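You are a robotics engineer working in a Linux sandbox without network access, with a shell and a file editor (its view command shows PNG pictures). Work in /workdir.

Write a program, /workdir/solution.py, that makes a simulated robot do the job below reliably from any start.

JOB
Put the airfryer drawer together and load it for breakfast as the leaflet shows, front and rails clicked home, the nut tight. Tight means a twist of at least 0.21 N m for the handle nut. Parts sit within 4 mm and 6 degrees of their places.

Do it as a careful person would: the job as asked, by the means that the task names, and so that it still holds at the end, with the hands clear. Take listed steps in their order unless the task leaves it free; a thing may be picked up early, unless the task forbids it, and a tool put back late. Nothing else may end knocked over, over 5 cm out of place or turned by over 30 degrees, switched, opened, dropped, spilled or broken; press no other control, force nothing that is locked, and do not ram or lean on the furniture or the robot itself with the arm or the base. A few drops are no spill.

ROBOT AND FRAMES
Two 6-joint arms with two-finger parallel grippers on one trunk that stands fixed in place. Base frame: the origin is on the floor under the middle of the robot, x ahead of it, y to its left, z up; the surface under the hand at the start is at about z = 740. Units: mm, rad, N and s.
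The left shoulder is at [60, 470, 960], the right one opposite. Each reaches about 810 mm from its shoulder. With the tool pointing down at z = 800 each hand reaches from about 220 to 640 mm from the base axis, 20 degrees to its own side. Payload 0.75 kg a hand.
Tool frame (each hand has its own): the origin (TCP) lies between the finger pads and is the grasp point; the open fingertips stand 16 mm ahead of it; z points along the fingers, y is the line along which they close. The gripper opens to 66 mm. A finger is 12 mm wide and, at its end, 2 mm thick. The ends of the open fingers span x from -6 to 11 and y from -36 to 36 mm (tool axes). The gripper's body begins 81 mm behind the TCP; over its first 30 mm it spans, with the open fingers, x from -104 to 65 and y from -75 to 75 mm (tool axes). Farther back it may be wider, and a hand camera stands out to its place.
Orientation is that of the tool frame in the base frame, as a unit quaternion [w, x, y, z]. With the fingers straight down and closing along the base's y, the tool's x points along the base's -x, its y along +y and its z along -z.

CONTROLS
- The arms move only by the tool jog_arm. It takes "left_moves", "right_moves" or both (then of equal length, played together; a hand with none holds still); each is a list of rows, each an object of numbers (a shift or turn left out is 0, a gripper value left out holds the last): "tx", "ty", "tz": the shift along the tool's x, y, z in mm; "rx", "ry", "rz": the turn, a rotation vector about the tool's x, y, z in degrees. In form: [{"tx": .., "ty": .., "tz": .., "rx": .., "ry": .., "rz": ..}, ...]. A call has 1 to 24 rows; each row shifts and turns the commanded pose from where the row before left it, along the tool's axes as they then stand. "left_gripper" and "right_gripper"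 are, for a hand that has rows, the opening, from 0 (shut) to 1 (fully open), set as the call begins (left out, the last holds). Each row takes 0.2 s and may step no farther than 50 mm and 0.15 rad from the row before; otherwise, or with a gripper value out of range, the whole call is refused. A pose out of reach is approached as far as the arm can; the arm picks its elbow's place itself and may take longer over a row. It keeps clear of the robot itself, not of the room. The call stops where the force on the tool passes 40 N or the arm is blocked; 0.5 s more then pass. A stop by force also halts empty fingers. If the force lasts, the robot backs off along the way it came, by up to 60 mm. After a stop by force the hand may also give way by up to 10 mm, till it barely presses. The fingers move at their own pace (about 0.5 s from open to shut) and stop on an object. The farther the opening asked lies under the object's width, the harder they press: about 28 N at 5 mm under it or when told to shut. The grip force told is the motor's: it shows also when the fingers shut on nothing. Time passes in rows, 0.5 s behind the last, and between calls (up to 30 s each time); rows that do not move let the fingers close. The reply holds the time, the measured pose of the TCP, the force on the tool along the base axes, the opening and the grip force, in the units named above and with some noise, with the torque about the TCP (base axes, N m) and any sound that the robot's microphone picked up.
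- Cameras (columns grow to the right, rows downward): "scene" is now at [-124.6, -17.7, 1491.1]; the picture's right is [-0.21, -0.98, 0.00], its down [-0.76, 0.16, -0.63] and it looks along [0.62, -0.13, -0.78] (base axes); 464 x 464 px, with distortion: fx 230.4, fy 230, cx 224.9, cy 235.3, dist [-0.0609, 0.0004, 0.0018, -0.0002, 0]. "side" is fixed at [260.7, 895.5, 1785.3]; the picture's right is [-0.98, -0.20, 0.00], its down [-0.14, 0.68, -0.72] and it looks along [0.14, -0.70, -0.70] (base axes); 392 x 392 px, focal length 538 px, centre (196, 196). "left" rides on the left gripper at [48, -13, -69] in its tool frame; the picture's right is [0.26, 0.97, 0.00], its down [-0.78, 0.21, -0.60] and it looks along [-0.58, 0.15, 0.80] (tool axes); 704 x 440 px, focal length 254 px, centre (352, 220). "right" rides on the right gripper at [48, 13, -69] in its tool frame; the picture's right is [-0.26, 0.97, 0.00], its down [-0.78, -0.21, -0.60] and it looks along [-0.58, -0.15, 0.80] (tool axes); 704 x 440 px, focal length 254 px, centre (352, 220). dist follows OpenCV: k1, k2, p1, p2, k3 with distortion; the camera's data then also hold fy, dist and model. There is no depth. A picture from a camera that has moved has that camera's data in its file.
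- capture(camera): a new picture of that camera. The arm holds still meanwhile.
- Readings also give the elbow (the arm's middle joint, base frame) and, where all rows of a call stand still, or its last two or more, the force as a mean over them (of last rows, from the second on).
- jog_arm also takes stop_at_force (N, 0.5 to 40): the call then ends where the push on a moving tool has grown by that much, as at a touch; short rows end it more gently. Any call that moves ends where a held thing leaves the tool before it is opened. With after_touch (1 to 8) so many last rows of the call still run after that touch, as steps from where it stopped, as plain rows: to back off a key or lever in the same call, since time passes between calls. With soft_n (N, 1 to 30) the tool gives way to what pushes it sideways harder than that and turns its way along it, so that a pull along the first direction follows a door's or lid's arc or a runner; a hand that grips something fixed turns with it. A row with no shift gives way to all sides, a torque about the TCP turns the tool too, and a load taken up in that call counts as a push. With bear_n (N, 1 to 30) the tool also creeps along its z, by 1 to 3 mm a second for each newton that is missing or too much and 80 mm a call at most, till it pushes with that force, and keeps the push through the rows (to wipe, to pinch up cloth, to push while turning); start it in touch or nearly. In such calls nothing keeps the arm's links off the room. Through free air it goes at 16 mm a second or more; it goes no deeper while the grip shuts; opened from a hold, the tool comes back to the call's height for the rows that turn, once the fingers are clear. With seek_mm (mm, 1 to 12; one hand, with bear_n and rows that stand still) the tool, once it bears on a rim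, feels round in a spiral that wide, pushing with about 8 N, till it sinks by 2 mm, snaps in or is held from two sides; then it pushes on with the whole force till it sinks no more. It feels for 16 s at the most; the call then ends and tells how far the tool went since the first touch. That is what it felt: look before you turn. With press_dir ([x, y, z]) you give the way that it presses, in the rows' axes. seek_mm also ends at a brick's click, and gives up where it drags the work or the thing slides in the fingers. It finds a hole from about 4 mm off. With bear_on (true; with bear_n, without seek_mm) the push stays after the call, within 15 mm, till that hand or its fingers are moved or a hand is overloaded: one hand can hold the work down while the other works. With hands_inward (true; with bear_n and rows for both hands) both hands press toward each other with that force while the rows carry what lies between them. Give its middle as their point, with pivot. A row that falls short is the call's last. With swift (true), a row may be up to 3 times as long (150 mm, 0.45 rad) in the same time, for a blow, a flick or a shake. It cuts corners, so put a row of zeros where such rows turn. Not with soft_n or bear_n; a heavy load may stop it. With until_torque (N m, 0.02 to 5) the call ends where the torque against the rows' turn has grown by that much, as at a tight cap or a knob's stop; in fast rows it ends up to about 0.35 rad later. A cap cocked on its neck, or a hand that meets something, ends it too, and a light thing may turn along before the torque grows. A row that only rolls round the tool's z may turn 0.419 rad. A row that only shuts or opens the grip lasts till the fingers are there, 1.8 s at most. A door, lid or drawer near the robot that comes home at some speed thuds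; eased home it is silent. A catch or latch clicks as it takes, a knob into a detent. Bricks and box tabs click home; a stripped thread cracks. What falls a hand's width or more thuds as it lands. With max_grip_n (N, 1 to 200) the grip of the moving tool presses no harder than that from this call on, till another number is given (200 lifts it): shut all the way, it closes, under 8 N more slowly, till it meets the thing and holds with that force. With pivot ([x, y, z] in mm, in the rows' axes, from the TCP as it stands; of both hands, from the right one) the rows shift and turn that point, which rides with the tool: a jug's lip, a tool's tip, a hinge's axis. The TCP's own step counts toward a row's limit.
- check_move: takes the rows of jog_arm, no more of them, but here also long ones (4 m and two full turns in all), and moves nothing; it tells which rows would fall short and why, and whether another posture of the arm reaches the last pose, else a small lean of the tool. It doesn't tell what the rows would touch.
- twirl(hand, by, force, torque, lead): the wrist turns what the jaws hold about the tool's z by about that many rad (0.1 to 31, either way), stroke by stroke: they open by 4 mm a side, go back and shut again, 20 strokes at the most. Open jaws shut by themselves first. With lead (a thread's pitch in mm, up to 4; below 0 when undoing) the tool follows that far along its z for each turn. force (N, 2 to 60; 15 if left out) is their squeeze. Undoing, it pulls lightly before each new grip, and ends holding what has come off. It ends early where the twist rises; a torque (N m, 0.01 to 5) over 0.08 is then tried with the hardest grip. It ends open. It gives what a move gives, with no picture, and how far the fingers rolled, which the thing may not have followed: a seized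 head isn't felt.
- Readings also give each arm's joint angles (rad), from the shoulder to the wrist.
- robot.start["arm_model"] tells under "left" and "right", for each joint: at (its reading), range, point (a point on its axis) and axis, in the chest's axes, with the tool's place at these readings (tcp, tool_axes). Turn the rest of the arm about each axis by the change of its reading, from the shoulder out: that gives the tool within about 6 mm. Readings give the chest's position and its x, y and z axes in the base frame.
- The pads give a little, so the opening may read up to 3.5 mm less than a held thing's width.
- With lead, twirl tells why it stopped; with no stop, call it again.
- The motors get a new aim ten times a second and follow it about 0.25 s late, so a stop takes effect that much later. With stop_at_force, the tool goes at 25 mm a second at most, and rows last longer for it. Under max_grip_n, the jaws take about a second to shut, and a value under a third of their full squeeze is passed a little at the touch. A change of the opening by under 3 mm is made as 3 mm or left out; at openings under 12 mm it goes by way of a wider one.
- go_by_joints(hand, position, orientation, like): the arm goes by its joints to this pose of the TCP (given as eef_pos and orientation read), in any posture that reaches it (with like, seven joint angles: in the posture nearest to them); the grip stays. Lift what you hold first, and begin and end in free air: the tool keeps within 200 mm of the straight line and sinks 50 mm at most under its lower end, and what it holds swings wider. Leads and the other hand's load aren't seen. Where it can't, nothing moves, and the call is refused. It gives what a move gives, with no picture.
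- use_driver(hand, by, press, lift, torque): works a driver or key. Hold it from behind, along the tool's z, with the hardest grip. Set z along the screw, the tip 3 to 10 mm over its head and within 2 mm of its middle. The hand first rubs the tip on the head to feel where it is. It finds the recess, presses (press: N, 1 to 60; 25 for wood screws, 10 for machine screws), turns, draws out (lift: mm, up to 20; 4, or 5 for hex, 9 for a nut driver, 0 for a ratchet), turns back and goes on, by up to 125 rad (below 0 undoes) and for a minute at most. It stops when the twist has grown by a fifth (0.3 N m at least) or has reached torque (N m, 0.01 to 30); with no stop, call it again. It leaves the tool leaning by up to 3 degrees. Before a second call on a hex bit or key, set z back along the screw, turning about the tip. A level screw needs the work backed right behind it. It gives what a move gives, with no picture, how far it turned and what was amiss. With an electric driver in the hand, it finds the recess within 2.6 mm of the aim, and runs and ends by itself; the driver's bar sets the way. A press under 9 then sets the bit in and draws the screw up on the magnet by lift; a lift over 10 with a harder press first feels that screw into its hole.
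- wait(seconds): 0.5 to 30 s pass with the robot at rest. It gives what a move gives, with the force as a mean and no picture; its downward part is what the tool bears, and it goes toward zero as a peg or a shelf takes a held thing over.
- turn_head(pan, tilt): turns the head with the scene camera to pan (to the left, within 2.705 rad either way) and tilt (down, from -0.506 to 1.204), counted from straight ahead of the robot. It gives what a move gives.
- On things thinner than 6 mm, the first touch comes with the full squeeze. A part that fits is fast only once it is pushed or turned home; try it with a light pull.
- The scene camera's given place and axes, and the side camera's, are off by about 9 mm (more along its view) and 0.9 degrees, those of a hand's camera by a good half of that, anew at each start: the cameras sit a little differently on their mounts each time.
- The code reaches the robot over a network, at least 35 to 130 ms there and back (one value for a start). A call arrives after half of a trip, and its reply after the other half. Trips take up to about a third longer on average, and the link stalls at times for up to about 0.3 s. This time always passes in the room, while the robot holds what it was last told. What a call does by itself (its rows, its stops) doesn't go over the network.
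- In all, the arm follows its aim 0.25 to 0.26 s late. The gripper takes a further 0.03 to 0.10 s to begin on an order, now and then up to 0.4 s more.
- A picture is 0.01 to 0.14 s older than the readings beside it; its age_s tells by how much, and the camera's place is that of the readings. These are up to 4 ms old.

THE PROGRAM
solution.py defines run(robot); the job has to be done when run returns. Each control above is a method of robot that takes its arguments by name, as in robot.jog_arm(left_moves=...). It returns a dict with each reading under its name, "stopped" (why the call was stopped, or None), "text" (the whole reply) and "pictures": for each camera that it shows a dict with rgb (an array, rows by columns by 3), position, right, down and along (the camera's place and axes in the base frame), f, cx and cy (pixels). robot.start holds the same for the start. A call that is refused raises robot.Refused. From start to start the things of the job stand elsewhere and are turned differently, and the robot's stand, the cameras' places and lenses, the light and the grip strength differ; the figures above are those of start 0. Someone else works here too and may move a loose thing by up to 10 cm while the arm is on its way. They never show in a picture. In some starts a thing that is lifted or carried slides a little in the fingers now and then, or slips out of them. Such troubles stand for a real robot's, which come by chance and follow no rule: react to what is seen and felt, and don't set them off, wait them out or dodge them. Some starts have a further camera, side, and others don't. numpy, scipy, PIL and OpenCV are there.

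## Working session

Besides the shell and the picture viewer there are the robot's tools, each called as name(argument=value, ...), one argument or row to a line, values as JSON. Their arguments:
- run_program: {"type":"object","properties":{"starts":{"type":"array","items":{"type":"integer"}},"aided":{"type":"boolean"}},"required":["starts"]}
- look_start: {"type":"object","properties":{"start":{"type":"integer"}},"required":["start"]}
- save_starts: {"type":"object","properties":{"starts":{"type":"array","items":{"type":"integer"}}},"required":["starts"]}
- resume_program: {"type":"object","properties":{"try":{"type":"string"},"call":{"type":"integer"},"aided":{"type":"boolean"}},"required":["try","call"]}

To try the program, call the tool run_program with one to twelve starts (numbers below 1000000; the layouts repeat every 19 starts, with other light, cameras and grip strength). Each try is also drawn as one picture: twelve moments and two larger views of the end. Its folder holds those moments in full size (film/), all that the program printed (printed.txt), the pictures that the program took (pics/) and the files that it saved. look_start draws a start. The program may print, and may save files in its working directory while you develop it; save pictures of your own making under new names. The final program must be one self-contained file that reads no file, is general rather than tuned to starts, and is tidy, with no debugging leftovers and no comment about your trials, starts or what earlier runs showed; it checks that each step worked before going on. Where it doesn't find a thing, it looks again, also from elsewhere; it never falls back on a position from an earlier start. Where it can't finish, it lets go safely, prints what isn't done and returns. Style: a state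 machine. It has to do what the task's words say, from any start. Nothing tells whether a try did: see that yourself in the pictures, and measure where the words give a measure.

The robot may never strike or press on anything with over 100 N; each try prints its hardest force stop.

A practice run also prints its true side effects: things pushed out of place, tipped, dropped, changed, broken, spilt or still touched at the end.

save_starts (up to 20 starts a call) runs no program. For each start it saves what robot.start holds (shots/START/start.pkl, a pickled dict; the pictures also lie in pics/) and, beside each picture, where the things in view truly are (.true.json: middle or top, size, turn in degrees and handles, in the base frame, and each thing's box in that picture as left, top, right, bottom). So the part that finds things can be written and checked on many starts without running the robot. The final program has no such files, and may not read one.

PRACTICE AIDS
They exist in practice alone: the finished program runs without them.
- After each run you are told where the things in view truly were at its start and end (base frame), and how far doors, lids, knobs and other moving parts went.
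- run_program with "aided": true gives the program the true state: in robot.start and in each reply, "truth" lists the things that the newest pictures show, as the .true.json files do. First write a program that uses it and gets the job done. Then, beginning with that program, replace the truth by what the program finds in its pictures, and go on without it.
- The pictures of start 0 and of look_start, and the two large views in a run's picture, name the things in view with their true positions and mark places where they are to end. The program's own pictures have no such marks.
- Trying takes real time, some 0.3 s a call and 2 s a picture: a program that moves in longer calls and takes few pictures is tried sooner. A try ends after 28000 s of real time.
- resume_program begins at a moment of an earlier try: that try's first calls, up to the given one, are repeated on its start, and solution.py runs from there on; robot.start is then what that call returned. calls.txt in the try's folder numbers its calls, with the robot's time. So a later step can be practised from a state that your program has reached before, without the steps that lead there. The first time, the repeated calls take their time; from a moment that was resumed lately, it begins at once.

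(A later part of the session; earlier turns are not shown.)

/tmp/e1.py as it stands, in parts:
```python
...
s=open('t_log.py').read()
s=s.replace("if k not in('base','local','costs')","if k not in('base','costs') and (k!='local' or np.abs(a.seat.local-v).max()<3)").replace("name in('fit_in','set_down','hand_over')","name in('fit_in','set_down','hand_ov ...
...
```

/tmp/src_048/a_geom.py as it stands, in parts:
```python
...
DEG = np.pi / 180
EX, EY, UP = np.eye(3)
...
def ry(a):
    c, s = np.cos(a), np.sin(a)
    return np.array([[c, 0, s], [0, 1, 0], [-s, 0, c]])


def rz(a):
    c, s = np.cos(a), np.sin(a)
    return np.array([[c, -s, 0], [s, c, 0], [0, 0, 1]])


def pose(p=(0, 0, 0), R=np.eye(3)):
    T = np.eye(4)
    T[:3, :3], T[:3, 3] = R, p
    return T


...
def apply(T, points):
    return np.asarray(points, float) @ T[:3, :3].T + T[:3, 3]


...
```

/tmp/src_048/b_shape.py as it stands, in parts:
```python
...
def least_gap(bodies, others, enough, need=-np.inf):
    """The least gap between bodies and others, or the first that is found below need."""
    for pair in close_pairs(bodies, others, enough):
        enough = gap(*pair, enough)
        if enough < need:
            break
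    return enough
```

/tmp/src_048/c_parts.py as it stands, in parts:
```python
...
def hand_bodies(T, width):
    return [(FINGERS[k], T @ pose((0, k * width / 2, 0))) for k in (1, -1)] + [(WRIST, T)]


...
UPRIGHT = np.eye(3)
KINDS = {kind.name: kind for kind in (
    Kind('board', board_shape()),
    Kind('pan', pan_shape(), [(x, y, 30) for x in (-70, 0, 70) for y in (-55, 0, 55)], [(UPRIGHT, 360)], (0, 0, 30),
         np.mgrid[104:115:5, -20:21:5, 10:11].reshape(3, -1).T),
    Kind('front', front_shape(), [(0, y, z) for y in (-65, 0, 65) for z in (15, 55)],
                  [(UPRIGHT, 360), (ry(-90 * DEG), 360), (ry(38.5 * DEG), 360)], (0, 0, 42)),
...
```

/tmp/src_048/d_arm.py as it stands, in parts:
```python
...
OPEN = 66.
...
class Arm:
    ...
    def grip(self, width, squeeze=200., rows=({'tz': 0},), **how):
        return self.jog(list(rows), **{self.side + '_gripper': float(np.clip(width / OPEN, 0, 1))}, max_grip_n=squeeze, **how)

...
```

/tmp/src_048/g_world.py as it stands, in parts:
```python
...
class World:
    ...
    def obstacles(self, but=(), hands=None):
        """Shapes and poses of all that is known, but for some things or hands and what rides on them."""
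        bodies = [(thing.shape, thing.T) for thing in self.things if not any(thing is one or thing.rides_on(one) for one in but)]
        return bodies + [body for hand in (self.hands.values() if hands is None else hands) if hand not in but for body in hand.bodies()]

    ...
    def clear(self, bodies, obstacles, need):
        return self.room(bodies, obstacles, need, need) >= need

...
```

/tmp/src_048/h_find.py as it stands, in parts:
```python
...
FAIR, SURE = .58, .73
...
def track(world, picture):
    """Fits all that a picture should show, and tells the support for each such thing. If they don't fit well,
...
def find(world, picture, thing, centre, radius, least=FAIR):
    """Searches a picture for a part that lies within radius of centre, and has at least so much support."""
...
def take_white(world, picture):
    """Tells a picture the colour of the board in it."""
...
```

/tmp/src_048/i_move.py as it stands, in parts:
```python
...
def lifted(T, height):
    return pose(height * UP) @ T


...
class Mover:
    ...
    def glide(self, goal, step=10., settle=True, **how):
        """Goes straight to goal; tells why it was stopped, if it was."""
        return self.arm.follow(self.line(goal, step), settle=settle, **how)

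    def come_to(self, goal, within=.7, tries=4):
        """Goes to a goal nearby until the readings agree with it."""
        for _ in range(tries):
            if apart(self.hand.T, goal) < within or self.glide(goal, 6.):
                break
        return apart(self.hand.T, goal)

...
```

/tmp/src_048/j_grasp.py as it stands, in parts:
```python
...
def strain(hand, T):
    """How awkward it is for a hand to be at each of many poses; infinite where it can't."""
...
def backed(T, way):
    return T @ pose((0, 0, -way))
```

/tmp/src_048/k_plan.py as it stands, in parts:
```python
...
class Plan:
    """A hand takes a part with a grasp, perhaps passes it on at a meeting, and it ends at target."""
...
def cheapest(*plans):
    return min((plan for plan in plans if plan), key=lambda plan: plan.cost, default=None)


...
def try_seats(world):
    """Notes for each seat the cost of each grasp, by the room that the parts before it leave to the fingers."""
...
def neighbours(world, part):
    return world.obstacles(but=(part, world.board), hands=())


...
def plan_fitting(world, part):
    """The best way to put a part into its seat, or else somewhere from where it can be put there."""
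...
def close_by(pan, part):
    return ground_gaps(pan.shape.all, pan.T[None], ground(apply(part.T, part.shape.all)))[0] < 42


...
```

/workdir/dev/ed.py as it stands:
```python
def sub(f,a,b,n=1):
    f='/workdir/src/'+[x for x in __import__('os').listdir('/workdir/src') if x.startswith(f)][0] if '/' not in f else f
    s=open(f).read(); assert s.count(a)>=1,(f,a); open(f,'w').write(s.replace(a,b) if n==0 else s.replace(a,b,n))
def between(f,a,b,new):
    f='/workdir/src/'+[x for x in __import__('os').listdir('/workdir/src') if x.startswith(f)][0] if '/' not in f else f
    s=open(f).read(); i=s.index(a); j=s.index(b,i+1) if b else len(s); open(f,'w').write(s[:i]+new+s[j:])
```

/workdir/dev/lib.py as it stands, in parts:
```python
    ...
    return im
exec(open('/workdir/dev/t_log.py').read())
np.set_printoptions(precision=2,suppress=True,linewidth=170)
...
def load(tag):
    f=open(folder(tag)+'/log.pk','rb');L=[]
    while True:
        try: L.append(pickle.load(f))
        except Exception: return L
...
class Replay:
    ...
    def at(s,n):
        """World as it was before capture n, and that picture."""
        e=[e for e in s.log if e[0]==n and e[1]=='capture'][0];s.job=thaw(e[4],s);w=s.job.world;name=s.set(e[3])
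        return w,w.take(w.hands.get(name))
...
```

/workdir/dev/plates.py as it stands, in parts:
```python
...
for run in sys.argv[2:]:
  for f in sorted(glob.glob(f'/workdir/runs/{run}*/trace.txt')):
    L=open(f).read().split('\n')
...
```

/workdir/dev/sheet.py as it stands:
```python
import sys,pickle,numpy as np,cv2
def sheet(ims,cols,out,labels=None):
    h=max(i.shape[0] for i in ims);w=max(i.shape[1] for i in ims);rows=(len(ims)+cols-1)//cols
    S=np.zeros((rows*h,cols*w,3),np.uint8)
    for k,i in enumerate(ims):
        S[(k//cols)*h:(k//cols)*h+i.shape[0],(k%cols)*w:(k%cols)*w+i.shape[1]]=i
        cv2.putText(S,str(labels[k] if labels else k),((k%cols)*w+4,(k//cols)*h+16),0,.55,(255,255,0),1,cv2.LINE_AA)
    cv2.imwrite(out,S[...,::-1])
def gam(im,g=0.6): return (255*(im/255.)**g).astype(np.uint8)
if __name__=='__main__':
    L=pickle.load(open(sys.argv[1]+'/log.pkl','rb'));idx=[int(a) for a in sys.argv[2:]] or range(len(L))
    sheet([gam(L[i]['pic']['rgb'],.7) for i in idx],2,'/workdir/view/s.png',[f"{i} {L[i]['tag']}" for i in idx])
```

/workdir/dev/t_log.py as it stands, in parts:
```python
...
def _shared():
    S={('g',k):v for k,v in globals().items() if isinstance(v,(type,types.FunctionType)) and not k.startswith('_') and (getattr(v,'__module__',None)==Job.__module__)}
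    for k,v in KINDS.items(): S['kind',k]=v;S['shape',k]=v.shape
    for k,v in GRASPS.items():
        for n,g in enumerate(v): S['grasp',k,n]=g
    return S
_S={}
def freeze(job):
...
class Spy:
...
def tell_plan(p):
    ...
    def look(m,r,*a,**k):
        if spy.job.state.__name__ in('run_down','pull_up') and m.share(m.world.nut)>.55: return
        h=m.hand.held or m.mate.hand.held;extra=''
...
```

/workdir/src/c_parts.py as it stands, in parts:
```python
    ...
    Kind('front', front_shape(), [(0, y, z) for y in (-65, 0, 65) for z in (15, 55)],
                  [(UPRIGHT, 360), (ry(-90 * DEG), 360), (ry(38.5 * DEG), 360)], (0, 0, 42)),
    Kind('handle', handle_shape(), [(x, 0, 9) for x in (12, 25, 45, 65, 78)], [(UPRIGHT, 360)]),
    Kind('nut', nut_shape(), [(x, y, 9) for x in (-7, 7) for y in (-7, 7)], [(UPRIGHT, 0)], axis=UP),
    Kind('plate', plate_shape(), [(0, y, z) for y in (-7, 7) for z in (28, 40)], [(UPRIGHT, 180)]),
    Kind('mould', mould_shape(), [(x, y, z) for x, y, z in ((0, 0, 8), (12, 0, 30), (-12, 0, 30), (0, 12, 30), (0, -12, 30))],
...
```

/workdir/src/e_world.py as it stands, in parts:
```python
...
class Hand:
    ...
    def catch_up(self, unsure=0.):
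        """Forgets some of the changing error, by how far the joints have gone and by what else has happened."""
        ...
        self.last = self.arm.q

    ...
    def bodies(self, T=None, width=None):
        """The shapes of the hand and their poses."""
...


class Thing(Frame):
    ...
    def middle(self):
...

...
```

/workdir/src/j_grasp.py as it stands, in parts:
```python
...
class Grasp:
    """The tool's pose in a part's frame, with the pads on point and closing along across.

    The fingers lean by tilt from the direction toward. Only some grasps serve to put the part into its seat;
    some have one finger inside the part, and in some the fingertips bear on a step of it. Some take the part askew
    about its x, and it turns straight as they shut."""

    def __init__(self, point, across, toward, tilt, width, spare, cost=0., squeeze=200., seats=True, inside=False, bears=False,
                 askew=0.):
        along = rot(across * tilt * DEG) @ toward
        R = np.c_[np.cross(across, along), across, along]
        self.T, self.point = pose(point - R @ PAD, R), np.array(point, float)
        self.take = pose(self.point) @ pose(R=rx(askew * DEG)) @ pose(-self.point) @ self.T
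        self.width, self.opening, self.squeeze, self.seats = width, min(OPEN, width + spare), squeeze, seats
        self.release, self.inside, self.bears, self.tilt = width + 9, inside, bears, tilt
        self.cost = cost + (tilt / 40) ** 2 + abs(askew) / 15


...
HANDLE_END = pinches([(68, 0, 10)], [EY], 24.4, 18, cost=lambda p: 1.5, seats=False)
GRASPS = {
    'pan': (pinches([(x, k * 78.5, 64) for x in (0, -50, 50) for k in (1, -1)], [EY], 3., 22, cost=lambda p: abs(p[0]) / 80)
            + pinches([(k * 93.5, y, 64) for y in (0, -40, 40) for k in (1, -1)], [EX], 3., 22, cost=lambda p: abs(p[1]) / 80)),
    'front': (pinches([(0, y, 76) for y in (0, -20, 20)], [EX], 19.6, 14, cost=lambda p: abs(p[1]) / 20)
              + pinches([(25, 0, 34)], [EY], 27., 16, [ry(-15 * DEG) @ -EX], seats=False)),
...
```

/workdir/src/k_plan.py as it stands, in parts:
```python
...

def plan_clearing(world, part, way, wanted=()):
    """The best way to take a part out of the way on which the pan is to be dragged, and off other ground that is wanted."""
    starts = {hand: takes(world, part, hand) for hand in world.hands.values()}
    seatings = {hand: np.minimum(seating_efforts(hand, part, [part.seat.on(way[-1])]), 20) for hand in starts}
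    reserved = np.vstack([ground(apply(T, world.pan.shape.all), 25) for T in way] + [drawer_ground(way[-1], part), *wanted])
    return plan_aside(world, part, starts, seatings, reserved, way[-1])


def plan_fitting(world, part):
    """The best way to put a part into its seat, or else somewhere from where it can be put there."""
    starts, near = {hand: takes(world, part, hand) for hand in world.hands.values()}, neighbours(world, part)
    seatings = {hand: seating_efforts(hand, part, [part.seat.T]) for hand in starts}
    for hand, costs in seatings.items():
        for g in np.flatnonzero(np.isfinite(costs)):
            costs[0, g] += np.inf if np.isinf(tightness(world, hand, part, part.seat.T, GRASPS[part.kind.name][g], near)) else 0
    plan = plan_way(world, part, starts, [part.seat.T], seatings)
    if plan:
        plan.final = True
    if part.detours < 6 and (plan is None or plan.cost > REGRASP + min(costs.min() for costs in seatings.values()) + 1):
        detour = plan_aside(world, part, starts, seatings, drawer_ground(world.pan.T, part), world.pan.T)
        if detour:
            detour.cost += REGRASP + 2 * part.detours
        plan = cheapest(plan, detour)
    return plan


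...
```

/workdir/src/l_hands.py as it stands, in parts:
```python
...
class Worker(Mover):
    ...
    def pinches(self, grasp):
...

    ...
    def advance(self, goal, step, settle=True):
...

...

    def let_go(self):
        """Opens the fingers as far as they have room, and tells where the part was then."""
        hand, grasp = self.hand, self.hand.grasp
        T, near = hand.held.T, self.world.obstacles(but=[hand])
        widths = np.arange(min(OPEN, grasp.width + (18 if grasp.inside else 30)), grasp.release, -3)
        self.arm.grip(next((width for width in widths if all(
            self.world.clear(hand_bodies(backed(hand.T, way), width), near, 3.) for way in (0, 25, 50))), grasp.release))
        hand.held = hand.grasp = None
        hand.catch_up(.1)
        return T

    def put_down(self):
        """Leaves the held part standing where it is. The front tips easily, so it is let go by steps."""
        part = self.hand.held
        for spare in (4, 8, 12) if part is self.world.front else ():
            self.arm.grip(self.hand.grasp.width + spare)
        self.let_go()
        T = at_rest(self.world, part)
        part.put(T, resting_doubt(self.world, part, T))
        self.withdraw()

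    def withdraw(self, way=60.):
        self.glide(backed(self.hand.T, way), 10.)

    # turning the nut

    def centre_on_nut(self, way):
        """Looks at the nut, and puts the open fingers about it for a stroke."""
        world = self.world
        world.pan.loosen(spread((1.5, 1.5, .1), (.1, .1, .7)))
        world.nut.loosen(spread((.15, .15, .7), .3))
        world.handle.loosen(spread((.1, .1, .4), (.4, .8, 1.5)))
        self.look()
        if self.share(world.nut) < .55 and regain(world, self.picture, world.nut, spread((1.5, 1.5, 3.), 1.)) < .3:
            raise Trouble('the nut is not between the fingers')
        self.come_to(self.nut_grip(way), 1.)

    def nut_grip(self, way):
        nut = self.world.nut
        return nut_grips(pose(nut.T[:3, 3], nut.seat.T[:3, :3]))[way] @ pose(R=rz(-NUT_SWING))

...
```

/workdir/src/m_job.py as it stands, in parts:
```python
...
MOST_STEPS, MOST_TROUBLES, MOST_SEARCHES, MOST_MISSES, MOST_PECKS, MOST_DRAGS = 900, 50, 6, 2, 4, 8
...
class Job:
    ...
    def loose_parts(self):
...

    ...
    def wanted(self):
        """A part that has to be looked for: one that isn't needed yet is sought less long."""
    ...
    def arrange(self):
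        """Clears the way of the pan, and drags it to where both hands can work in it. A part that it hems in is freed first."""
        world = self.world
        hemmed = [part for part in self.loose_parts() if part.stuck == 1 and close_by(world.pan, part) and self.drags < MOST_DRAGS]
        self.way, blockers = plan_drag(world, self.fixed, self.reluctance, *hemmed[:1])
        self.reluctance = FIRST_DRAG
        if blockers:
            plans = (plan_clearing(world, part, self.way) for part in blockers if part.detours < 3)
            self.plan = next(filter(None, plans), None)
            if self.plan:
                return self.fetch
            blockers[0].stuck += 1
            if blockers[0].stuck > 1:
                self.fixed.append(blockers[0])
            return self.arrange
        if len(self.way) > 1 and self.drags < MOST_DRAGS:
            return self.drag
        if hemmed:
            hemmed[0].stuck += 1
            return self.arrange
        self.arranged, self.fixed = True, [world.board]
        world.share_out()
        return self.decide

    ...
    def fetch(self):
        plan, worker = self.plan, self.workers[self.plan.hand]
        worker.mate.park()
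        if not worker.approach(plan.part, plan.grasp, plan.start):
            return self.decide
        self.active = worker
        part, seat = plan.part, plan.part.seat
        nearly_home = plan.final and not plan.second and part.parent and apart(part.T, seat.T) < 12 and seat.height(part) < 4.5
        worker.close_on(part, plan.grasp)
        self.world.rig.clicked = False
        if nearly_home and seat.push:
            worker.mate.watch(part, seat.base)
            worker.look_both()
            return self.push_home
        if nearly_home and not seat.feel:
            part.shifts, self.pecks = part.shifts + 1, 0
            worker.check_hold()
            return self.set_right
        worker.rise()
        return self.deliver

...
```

View /workdir/view/s.png

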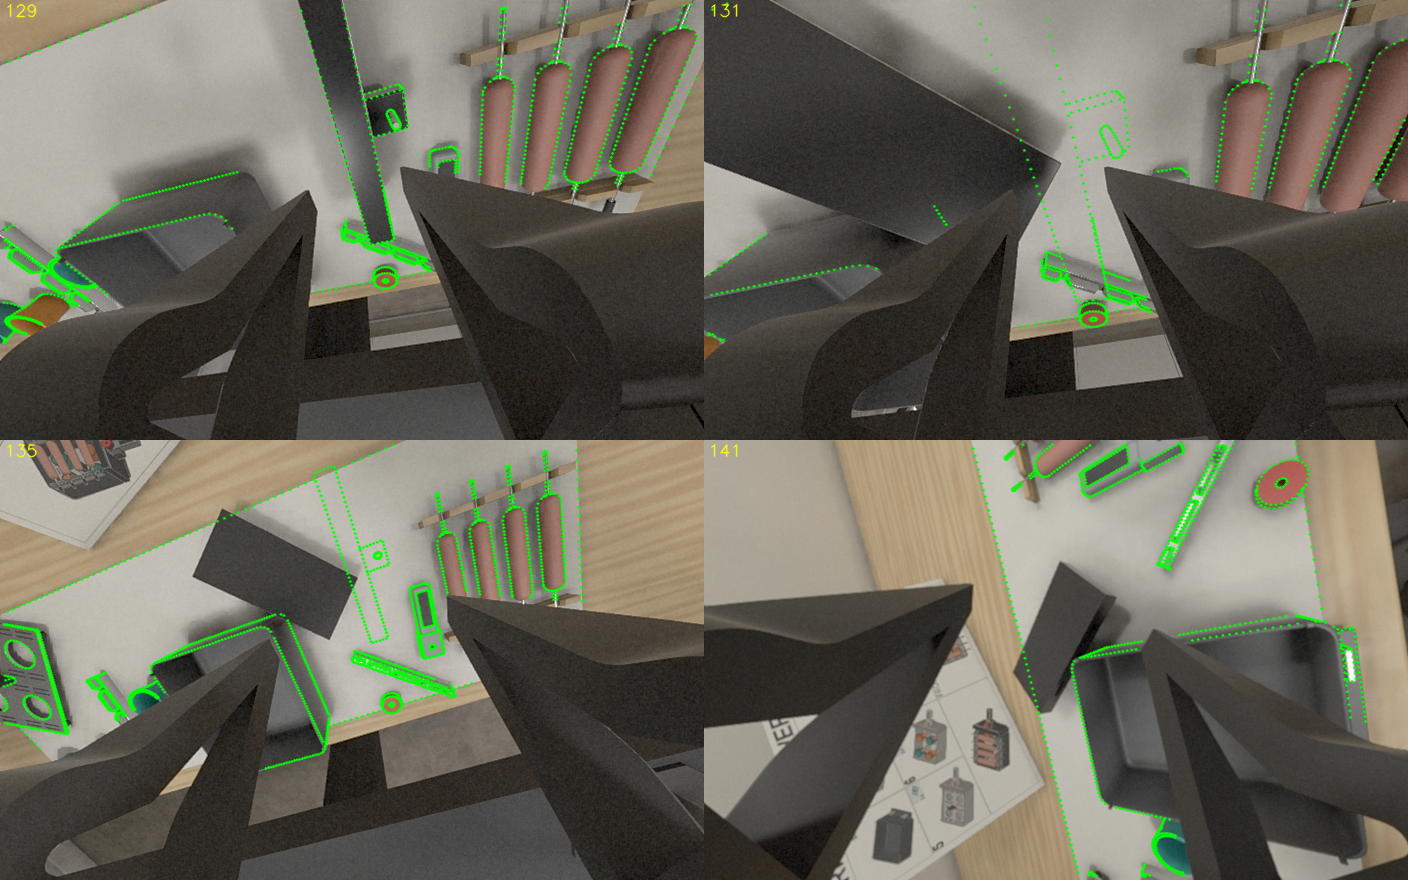

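```bash
cd /workdir/dev; export OMP_NUM_THREADS=1 OPENBLAS_NUM_THREADS=1 PYTHONPATH=.:$PYTHONPATH; grep -H "no longer before\|is not where it was\|did not get" ../runs/0[345]*/trace.txt | grep '!! fetch' | sed 's#../runs/##; s#/trace.txt##' | cut -c1-110; cat ../src/d_arm.py
```

```text
041_start200:[124] !! fetch: the front is no longer before the fingers
041_start206:[376] !! fetch: the front is not where it was
041_start206:[475] !! fetch: the front is not where it was
041_start206:[555] !! fetch: the front is not where it was
041_start218:[712] !! fetch: the orange mould is no longer before the fingers
047_start301:[111] !! fetch: the rail is no longer before the fingers
047_start310:[128] !! fetch: the handle is no longer before the fingers
048_start312:[234] !! fetch: the front is no longer before the fingers
049_start314:[226] !! fetch: the fingers did not get the handle
049_start324:[224] !! fetch: the handle is not where it was
049_start328:[60] !! fetch: the rail is no longer before the fingers
050_start400:[180] !! fetch: the handle is not where it was
050_start404:[131] !! fetch: the front is no longer before the fingers
050_start405:[62] !! fetch: the orange mould is no longer before the fingers
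050_start407:[681] !! fetch: the plate is no longer before the fingers
# ---------------------------------------------------------------- an arm: kinematics and friction

UPPER_ARM, FOREARM, HAND = np.array([59.55, 0., 300.]), 300., 199.8
UPPER, CROOK, REACH = np.linalg.norm(UPPER_ARM), np.arctan2(UPPER_ARM[0], UPPER_ARM[2]), 598.
JOINT_LOW = np.array([-3., -1.75, .1, -2.6, .12, -3.])
JOINT_HIGH = np.array([3., 1.18, 3.05, 2.6, 2.15, 3.])
DOWN = np.diag([-1., 1., -1.])
OPEN = 66.
HAND_POINTS = np.array([(x, y, -90) for x in (-104, -48, 8, 65) for y in (-75, -25, 25, 75) if abs(x + 20) > 60 or abs(y) > 60]
                       + [(x, y, -170) for x in (-50, 50) for y in (-55, 55)]
                       + [(0, k * y, z) for k in (1, -1) for y, z in ((35, 16), (65, -40))], float)


class Trouble(Exception):
    """A step didn't go as planned."""


class Arm:
    """One arm, in the terms of its own readings. Its moves allow for the sag and the friction of its joints."""

    def __init__(self, rig, side):
        self.rig, self.side = rig, side
        self.sign = 1 if side == 'right' else -1
        self.shoulder = np.array([60., -470. * self.sign, 960.])
        self.q, self.width, self.twist, self.fresh = None, OPEN, 0., False
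        self.aim, self.bias, self.in_step = None, np.zeros(6), False

    def chain(self, q):
        """The tool's pose, and the axis of each joint with a point on it."""
        R0 = rz(q[0])
        R1 = R0 @ ry(q[1])
        R2 = R1 @ ry(q[2])
        R3 = R2 @ rz(q[3])
        R4 = R3 @ ry(q[4])
        elbow = self.shoulder + R1 @ UPPER_ARM
        wrist = elbow + R2[:, 2] * FOREARM
        return (pose(wrist + R4[:, 2] * HAND, R4 @ rz(q[5])),
                np.array([UP, R0[:, 1], R0[:, 1], R2[:, 2], R3[:, 1], R4[:, 2]]),
                np.array([self.shoulder, self.shoulder, elbow, wrist, wrist, wrist]))

    def forward(self, q):
        return self.chain(q)[0]

    def forearm(self, T):
        q = self.solve(T)
        return pose(self.shoulder + rz(q[0]) @ ry(q[1]) @ UPPER_ARM, rz(q[0]) @ ry(q[1] + q[2]))

    def stretch(self, T):
        """How far the wrist is from the shoulder with the tool at T, which may be many poses."""
        return np.linalg.norm(T[..., :3, 3] - T[..., :3, 2] * HAND - self.shoulder, axis=-1)

    def solve(self, T, near=None):
        """The joint angles that put the tool at T; the rolls may pass their limits to stay near the given angles."""
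        x, y, z = np.moveaxis(T[..., :3, 3] - T[..., :3, 2] * HAND - self.shoulder, -1, 0)
        bend = np.arccos(np.clip((x * x + y * y + z * z - UPPER ** 2 - FOREARM ** 2) / (2 * UPPER * FOREARM), -1, 1))
        q0, q2 = np.arctan2(y, x), bend + CROOK
        q1 = np.arctan2(np.hypot(x, y), z) - CROOK - np.arctan2(FOREARM * np.sin(bend), UPPER + FOREARM * np.cos(bend))
        c0, s0, c, s = (f(a)[..., None] for a in (q0, q1 + q2) for f in (np.cos, np.sin))
        out, aside, up = c0 * T[..., 0, :3] + s0 * T[..., 1, :3], c0 * T[..., 1, :3] - s0 * T[..., 0, :3], T[..., 2, :3]
        under, along = c * out - s * up, s * out + c * up
        q = np.stack([q0, q1, q2, np.arctan2(aside[..., 2], under[..., 2]), np.arccos(np.clip(along[..., 2], -1, 1)),
                      np.arctan2(along[..., 1], -along[..., 0])], -1)
        return q if near is None else near + wrap(q - near)

    @staticmethod
    def span(q):
        """How far the wrist is from the shoulder at these joint angles."""
        return np.sqrt(UPPER ** 2 + FOREARM ** 2 + 2 * UPPER * FOREARM * np.cos(np.maximum(q[..., 2] - CROOK, 0)))

    def trunk_gap(self, T):
        """How far the hand keeps from the robot's trunk and the arm's pedestal with the tool at T, which may be many poses."""
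        X = HAND_POINTS @ T[..., :3, :3].swapaxes(-1, -2) + T[..., None, :3, 3]
        trunk = np.maximum(X[..., 0] - 185, X[..., 2] - 830)
        pedestal = np.maximum(np.linalg.norm(X[..., :2] - self.shoulder[:2], axis=-1) - 99, X[..., 2] - 940)
        return np.minimum(trunk, pedestal).min(-1)

    def reaches(self, T, q, spare=0.):
        return (max(self.stretch(T) - 4, self.span(q)) < REACH - spare and np.all(q > JOINT_LOW) and np.all(q < JOINT_HIGH)
                and self.trunk_gap(T) > 3 * spare)

    def read(self, reply):
        self.q = self.solve(pose(reply[self.side + '_eef_pos'], from_quaternion(reply[self.side + '_orientation'])))
        self.width, self.fresh = reply[self.side + '_grip_width'], True
        self.twist = -self.forward(self.q)[:3, 2] @ reply[self.side + '_wrist_torque']

    def slack(self, q):
        """How far each joint's aim lies from it in the middle of its friction, and the half width of that."""
        upper, fore, hand = np.sin(q[1] + .196), np.sin(q[1] + q[2]), np.hypot(*self.forward(q)[:2, 2])
        shoulder, elbow = 21.5 * upper + 6.5 * fore + 3.3 * hand, 9 * fore + 4 * hand
        return (np.array([0, -shoulder, -elbow, 0, -3, 0]) / 1000,
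                np.array([4.5, 4.6 + .38 * abs(shoulder), 6, 2.3, 1.2, 4.5]) / 1000)

    def rows_to(self, aims):
        """The rows that take the command through these joint angles."""
        rows, aims = [], aims[::-1]
        while aims:
            step = inv(self.forward(self.aim)) @ self.forward(aims[-1])
            shift, turn = step[:3, 3], rotvec(step[:3, :3])
            n = int(max(np.linalg.norm(shift) / 45, np.linalg.norm(turn) / .14)) + 1
            if n > 1:
                aims += list(np.linspace(aims[-1], self.aim, n + 1)[1:-1])
            else:
                rows.append(dict(zip(('tx', 'ty', 'tz', 'rx', 'ry', 'rz'), map(float, np.r_[shift, turn / DEG]))))
                self.aim = aims.pop()
        return rows

    def jog(self, rows, **how):
        """Plays rows; tells why they were stopped or fell short, if they did."""
        for k in range(0, len(rows), 24):
            reply = self.rig.call('jog_arm', **{self.side + '_moves': rows[k:k + 24]}, **how)
            if reply['stopped']:
                self.lose_step()
                return reply['stopped']
            if 'out of reach' in reply['text']:
                self.lose_step()
                self.fall_in_step()
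                return 'the pose is out of reach'
        return None

    def follow(self, path, settle=False, **how):
        """Goes through the joint angles of path. With settle, the joints end in the middle of their friction."""
        lean, last, aims = np.zeros(6), self.q, []
        for q in path:
            lean = np.clip(lean + (q - last) / .002, -1, 1)
            sag, band = self.slack(q)
            aims.append(q + sag + self.bias + band * lean)
            last = q
        if settle:
            aims += [aims[-1], aims[-1], aims[-1] - band * lean * [1, 1, 1, 0, 0, 0]]
        start = self.q
        stopped = self.jog(self.rows_to(aims), **how)
        if not stopped:
            moved = np.abs(self.q - start) > .002
            self.bias += np.where(moved, .6, .3) * np.clip(path[-1] - self.q, -.03, .03) * [1, 1, 1, .5, .5, .5]
        return stopped

    def lose_step(self):
        """A stop leaves the command at the measured pose."""
        self.aim, self.in_step = self.q, False

    def fall_in_step(self):
        """Gives the arm an absolute command for the place where it is, which ends any push."""
        bias = self.bias * self.in_step
        aim = self.q + self.slack(self.q)[0] + bias
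        T = self.forward(aim)
        like = np.insert(aim * [self.sign, 1, 1, self.sign, 1, self.sign], 2, 0)
        try:
            self.rig.call('go_by_joints', hand=self.side, position=T[:3, 3].tolist(),
                          orientation=to_quaternion(T[:3, :3]), like=like.tolist())
            self.aim, self.bias, self.in_step = aim, bias, True
        except Trouble:
            self.in_step = False

    def bear(self, force, way, rows=8, **how):
        """Lets the tool creep along a way in its own axes until it presses with force, and eases off again."""
        self.rig.call('jog_arm', **{self.side + '_moves': [{'tz': 0}] * rows}, bear_n=force, press_dir=way.tolist(), **how)
        self.aim = self.q
        self.fall_in_step()

    def grip(self, width, squeeze=200., rows=({'tz': 0},), **how):
        return self.jog(list(rows), **{self.side + '_gripper': float(np.clip(width / OPEN, 0, 1))}, max_grip_n=squeeze, **how)

    def roll(self, width, squeeze, wait, angle, steps, **how):
        """Sets the grip, waits some rows for the fingers, and turns the tool about its own z."""
        self.aim = self.aim + [0, 0, 0, 0, 0, angle]
        return self.grip(width, squeeze, [{'tz': 0}] * wait + [{'rz': float(angle / DEG / steps)}] * steps, **how)


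class Rig:
    """The robot: both arms, and whether its microphone has heard a catch take."""

    def __init__(self, robot):
        self.robot, self.clicked = robot, False
        self.arms = {side: Arm(self, side) for side in ('left', 'right')}
        for arm in self.arms.values():
            arm.read(robot.start)
            arm.aim = arm.q + arm.slack(arm.q)[0]

    def call(self, control, **arguments):
        try:
            reply = getattr(self.robot, control)(**arguments)
        except self.robot.Refused as refusal:
            raise Trouble(f'{control} was refused: {refusal}')
        for arm in self.arms.values():
            if arm.side + '_eef_pos' in reply:
                arm.read(reply)
        self.clicked |= any(sound in str(reply.get('heard')) for sound in ('snap', 'click'))
        return reply
```

```bash
cd /workdir/dev; export OMP_NUM_THREADS=1 OPENBLAS_NUM_THREADS=1 PYTHONPATH=.:$PYTHONPATH; cat > tmp.py <<'EOF'
from lib import *
for tag,a,b,name in (('041_start200',118,128,'drawer front'),('048_start312',228,238,'drawer front'),('050_start404',126,133,'drawer front'),('041_start218',705,715,'orange egg mould'),('050_start405',55,65,'orange egg mould'),('050_start407',675,684,'crisper plate'),('049_start314',212,230,'drawer handle'),('049_start324',215,228,'drawer handle'),('049_start328',52,62,'notched rail')):
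  L=load(tag);last=None;print(tag)
  for e in L:
    r=e[3]
    t=[(t['centre'],t['yaw'],t['tilt']) for t in r.get('truth',[]) if t['name']==name]
    if a<=e[0]<=b and t and t!=last: print('  ',e[0],e[1],r.get('heard'),t);last=t
EOF
python3 tmp.py
```

```text
041_start200
   118 jog_arm None [([500.0, -254.0, 790.0], -90.0, 0)]
   123 jog_arm None [([480.0, -177.0, 779.0], -110.0, 38)]
048_start312
   228 jog_arm None [([540.0, -171.0, 790.0], -91.0, 0)]
   233 jog_arm None [([512.0, -227.0, 790.0], -88.0, 0)]
050_start404
   126 capture None [([541.0, -204.0, 790.0], -91.0, 0)]
   130 jog_arm None [([553.0, -97.0, 772.0], 134.0, 107)]
041_start218
   705 jog_arm None [([332.0, 278.0, 768.0], 92.0, 0), ([503.0, 308.0, 768.0], 113.0, 0)]
   711 jog_arm None [([332.0, 278.0, 768.0], 92.0, 0), ([443.0, 292.0, 768.0], 116.0, 0)]
050_start405
   55 jog_arm None [([326.0, 31.0, 768.0], -97.0, 0), ([459.0, 333.0, 766.0], -20.0, 26)]
   61 jog_arm None [([384.0, 16.0, 768.0], -95.0, 0), ([459.0, 333.0, 766.0], -20.0, 26)]
050_start407
   675 jog_arm None [([572.0, 382.0, 773.0], 82.0, 0)]
   680 jog_arm None [([570.0, 330.0, 773.0], 81.0, 0)]
049_start314
   212 jog_arm None [([265.0, -385.0, 754.0], 91.0, 23)]
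   225 jog_arm None [([265.0, -385.0, 754.0], 91.0, 24)]
   226 jog_arm None [([265.0, -385.0, 754.0], 91.0, 23)]
049_start324
   215 capture None [([376.0, -276.0, 757.0], 177.0, 0)]
049_start328
   52 jog_arm None [([627.0, -383.0, 763.0], -93.0, 1), ([343.0, 5.0, 753.0], -90.0, 90)]
   53 jog_arm None [([628.0, -383.0, 761.0], -93.0, 0), ([343.0, 5.0, 753.0], -90.0, 90)]
   59 jog_arm None [([628.0, -383.0, 761.0], -93.0, 0), ([395.0, 79.0, 753.0], -89.0, 90)]
```

```bash
cd /workdir/dev; cat > /tmp/e.py <<'EOF'
from ed import *
between('l_','    def let_go(self):','    def put_down(self):','''    def let_go(self):
        """Opens the fingers as far as they have room, and tells where the part was then. If they meet something, they ease off."""
        world, hand, grasp, part = self.world, self.hand, self.hand.grasp, self.hand.held
        T, width = part.T, max(grasp.release, self.arm.width)
        near = world.obstacles(but=[hand]) + [(part.shape, T)] * (not grasp.inside)
        while width + 3 <= min(OPEN, grasp.width + (18 if grasp.inside else 30)) and all(
                world.clear(hand_bodies(backed(hand.T, way), width + 3), near, 2.5) for way in (0, 25, 50)):
            width += 3
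        self.arm.grip(width)
        if self.arm.width < width - 3:
            self.arm.grip(max(self.arm.width - 4, grasp.width + 3))
        hand.held = hand.grasp = None
        hand.catch_up(.1)
        return T

''')
sub('l_','''    def withdraw(self, way=60.):
        self.glide(backed(self.hand.T, way), 10.)
''','''    def withdraw(self, way=60.):
        """Draws the fingers back; if they catch, it shuts them a little for that."""
        goal = backed(self.hand.T, way)
        if 'force' in (self.glide(goal, 10.) or ''):
            self.world.pan.doubted = True
            self.arm.grip(self.arm.width - 4)
            self.advance(goal, 5.)

    def rock_back(self, front, poke):
        """Presses down the foot of a front that lies on its face, until it falls back to lean on its boss."""
        self.advance(backed(poking(front.T, poke)[0], 20), 10.)
        self.look()
        self.arm.grip(0, 10.)
        self.come_to(backed(poking(front.T, poke)[0], 12), 1.)
        front.doubted, front.detours = True, front.detours + 1
        for T in poking(front.T, poke):
            self.advance(T, 4., settle=False)
        self.advance(lifted(self.hand.T, 90), 10.)
''')
sub('j_','''seats=True, inside=False, bears=False,
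                 askew=0.):''','''seats=True, inside=False, bears=False,
                 askew=0., slack=9.):''')
sub('j_','= width + 9, inside','= width + slack, inside')
sub('j_','''    The fingers lean by tilt from the direction toward. Only some''','''    The fingers lean by tilt from the direction toward; they open by spare to take the part, and by slack at the least
    to let it go. Only some''')
sub('j_','''to let it go. Only some grasps serve to put the part into its seat;
    some have one finger inside the part, and in some the fingertips bear on a step of it. Some take the part askew
    about its x, and it turns straight as they shut."""''','''to let it go. Only some grasps serve to put the part into its seat; some have one finger inside the part, and in some
    the fingertips bear on a step of it. Some take the part askew about its x, and it turns straight as they shut."""''')
sub('j_','[EX], 19.6, 14, cost=lambda p: abs(p[1]) / 20)','[EX], 19.6, 14, cost=lambda p: abs(p[1]) / 20, slack=6.)')
sub('j_','''GRASPS = {''','''POKES = pinches([(-9.8, 0, 10)], [EY, UP], 0., 30, [ry(-10 * DEG) @ EX], 20)
GRASPS = {''')
sub('c_','(ry(38.5 * DEG), 360)], (0, 0, 42))','(ry(38.5 * DEG), 360), (ry(106.5 * DEG), 360)], (0, 0, 42))')
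sub('c_','''
                  [(UPRIGHT, 360), (ry(-90''','''
         [(UPRIGHT, 360), (ry(-90''')
sub('c_','''
                  [(UPRIGHT, 0)], axis=UP),''','''
         [(UPRIGHT, 0)], axis=UP),''')
sub('k_','''def plan_clearing(world, part, way, wanted=()):
    """The best way to take a part out of the way on which the pan is to be dragged, and off other ground that is wanted."""
''','''def on_its_face(part):
    return part.kind.name == 'front' and part.parent is None and part.T[2, 0] < -.9


def rocking(T):
    """The poses of a front that lies on its face at T as it is rocked back over the edge of its boss."""
    edge, heading = np.array([37.5, 0, 22.5]), rz(np.arctan2(-T[0, 1], T[1, 1]))
    foot = np.r_[apply(T, edge)[:2], apply(T, KINDS['front'].shape.all)[:, 2].min()]
    return [T] + [pose(foot, heading @ ry(tilt * DEG)) @ pose(-edge) for tilt in range(90, 49, -10)]


def poking(T, poke):
    """The poses of the tool whose fingertips rock it so."""
    return np.array([pose(apply(step, poke.point) - apply(T, poke.point)) @ backed(T @ poke.T, 6) for step in rocking(T)])


def plan_rocking(world, front):
    """The best way to rock back a front that lies on its face, where no grasp takes it."""
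    near, end = neighbours(world, front), rocking(front.T)[-1]
    if front.detours > 5 or least_gap([(front.shape, end)], near, 6., 6.) < 6:
        return None
    plans = [Plan(poke.cost + strain(hand, tools).max(), front, hand, poke, np.eye(4), end)
             for hand in world.hands.values() for poke in POKES for tools in [poking(front.T, poke)]
             if all(world.clear(hand.bodies(T, 0.), near, 6.) for T in tools)]
    return cheapest(*(plan for plan in plans if np.isfinite(plan.cost)))


def plan_clearing(world, part, way, wanted=()):
    """The best way to take a part out of the way on which the pan is to be dragged, and off other ground that is wanted."""
    if on_its_face(part):
        return plan_rocking(world, part)
''')
sub('k_','''or else somewhere from where it can be put there."""
''','''or else somewhere from where it can be put there."""
    if on_its_face(part):
        return plan_rocking(world, part)
''')
sub('m_','''        self.active = worker
        part, seat = plan.part, plan.part.seat
''','''        self.active = worker
        part, seat = plan.part, plan.part.seat
        if plan.grasp in POKES:
            worker.rock_back(part, plan.grasp)
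            return self.decide
''')
sub('m_','''        hemmed = [part for part in self.loose_parts() if part.stuck == 1 and close_by(world.pan, part) and self.drags < MOST_DRAGS]
''','''        hemmed = [part for part in self.loose_parts()
                  if part.found and part.stuck == 1 and close_by(world.pan, part) and self.drags < MOST_DRAGS]
''')
sub('/workdir/dev/t_log.py',"""        for n,g in enumerate(v): S['grasp',k,n]=g
""","""        for n,g in enumerate(v): S['grasp',k,n]=g
    for n,g in enumerate(POKES): S['grasp','poke',n]=g
""")
EOF
PYTHONPATH=. python3 /tmp/e.py; export OMP_NUM_THREADS=1 OPENBLAS_NUM_THREADS=1 PYTHONPATH=.:$PYTHONPATH; cat > tmp.py <<'EOF'
from lib import *
R=Replay('050_start404');w,p=R.at(135);try_seats(w)
track(w,p);take_white(w,p)
t=time.time();s=find(w,p,w.front,np.r_[w.front.middle[:2],768],220,FAIR);print(s and (s.share,s.amount),time.time()-t)
print(apply(w.front.T,w.front.shape.centre),w.front.T[:3,:3],on_its_face(w.front))
pl=plan_fitting(w,w.front);print(pl and tell_plan(pl))
print(least_gap([(w.front.shape,rocking(w.front.T)[-1])],neighbours(w,w.front),30.,-99),least_gap([(w.front.shape,w.front.T)],neighbours(w,w.front),30.,-99))
for g in POKES[:5]: print(g.tilt,(w.front.T@g.T)[:3,2])
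EOF
python3 tmp.py
```

```text
(0.8527192063797429, np.float64(47.45305252592201)) 0.32062578201293945
[ 561.98 -106.49  769.97] [[-0.21  0.72  0.66]
 [ 0.24  0.69 -0.68]
 [-0.95  0.02 -0.32]] True
None
-9.4051294285054 4.754530742682815
-20 [ 0.15 -0.13 -0.98]
-10 [ 0.03 -0.01 -1.  ]
0 [-0.09  0.12 -0.99]
10 [-0.21  0.24 -0.95]
20 [-0.32  0.35 -0.88]
```

```bash
cd /workdir/dev; ls; wc -l ../src/*.py 2>/dev/null || wc -l src/*.py; cat build.py; cat stop.txt resume.txt; ls exp.py
```

```text
__pycache__
bears.py
build.py
clicks.py
col.py
crop.py
det0.py
det1.py
drags.py
e1.py
ed.py
ends.py
ex.py
f.sh
falls.py
fin0.py
fin1.pkl
fin1.py
fit0.pkl
fit0.py
fit1.pkl
fit1.py
kin0.py
kin1.py
kin2.py
kin3.py
lay.py
leaf.py
lib.py
mix.py
mkstate.py
nutlog.py
ov0.py
pall.sh
plan0.py
plates.py
plot.py
resid.py
resid2.py
resume.txt
rl.py
seeks.py
servo0.py
servo1.py
servo2.py
servo3.py
shapes0.py
sheet.py
show.py
slips.py
stat0.py
stiff.py
stop.txt
t_body.py
t_collect.py
t_front.py
t_handle.py
t_log.py
t_nut.py
t_nut2.py
t_pan.py
t_servo.py
t_stair.py
tmp.py
tr.sh
why.py
   104 ../src/a_geom.py
   153 ../src/b_shape.py
   144 ../src/c_parts.py
   188 ../src/d_arm.py
   216 ../src/e_world.py
   222 ../src/f_sight.py
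   119 ../src/g_world.py
   341 ../src/h_find.py
   154 ../src/i_move.py
    65 ../src/j_grasp.py
   402 ../src/k_plan.py
   358 ../src/l_hands.py
   474 ../src/m_job.py
  2940 total
"""python3 dev/build.py [test]  -> solution.py (with dev/t_<test>.py appended)"""
import sys,glob
def source(): return '\n\n'.join(open(f).read() for f in sorted(glob.glob('/workdir/src/*.py')))
if __name__=='__main__':
    s=source()
    for a in sys.argv[1:]: s+='\n\n'+open(f'/workdir/dev/t_{a}.py').read()
    open('/workdir/solution.py','w').write(s);compile(s,'s','exec');print(s.count('\n'),'lines')
job.troubles>=9 or spy.n>2200
041_start200 125ls: cannot access 'exp.py': No such file or directory
```

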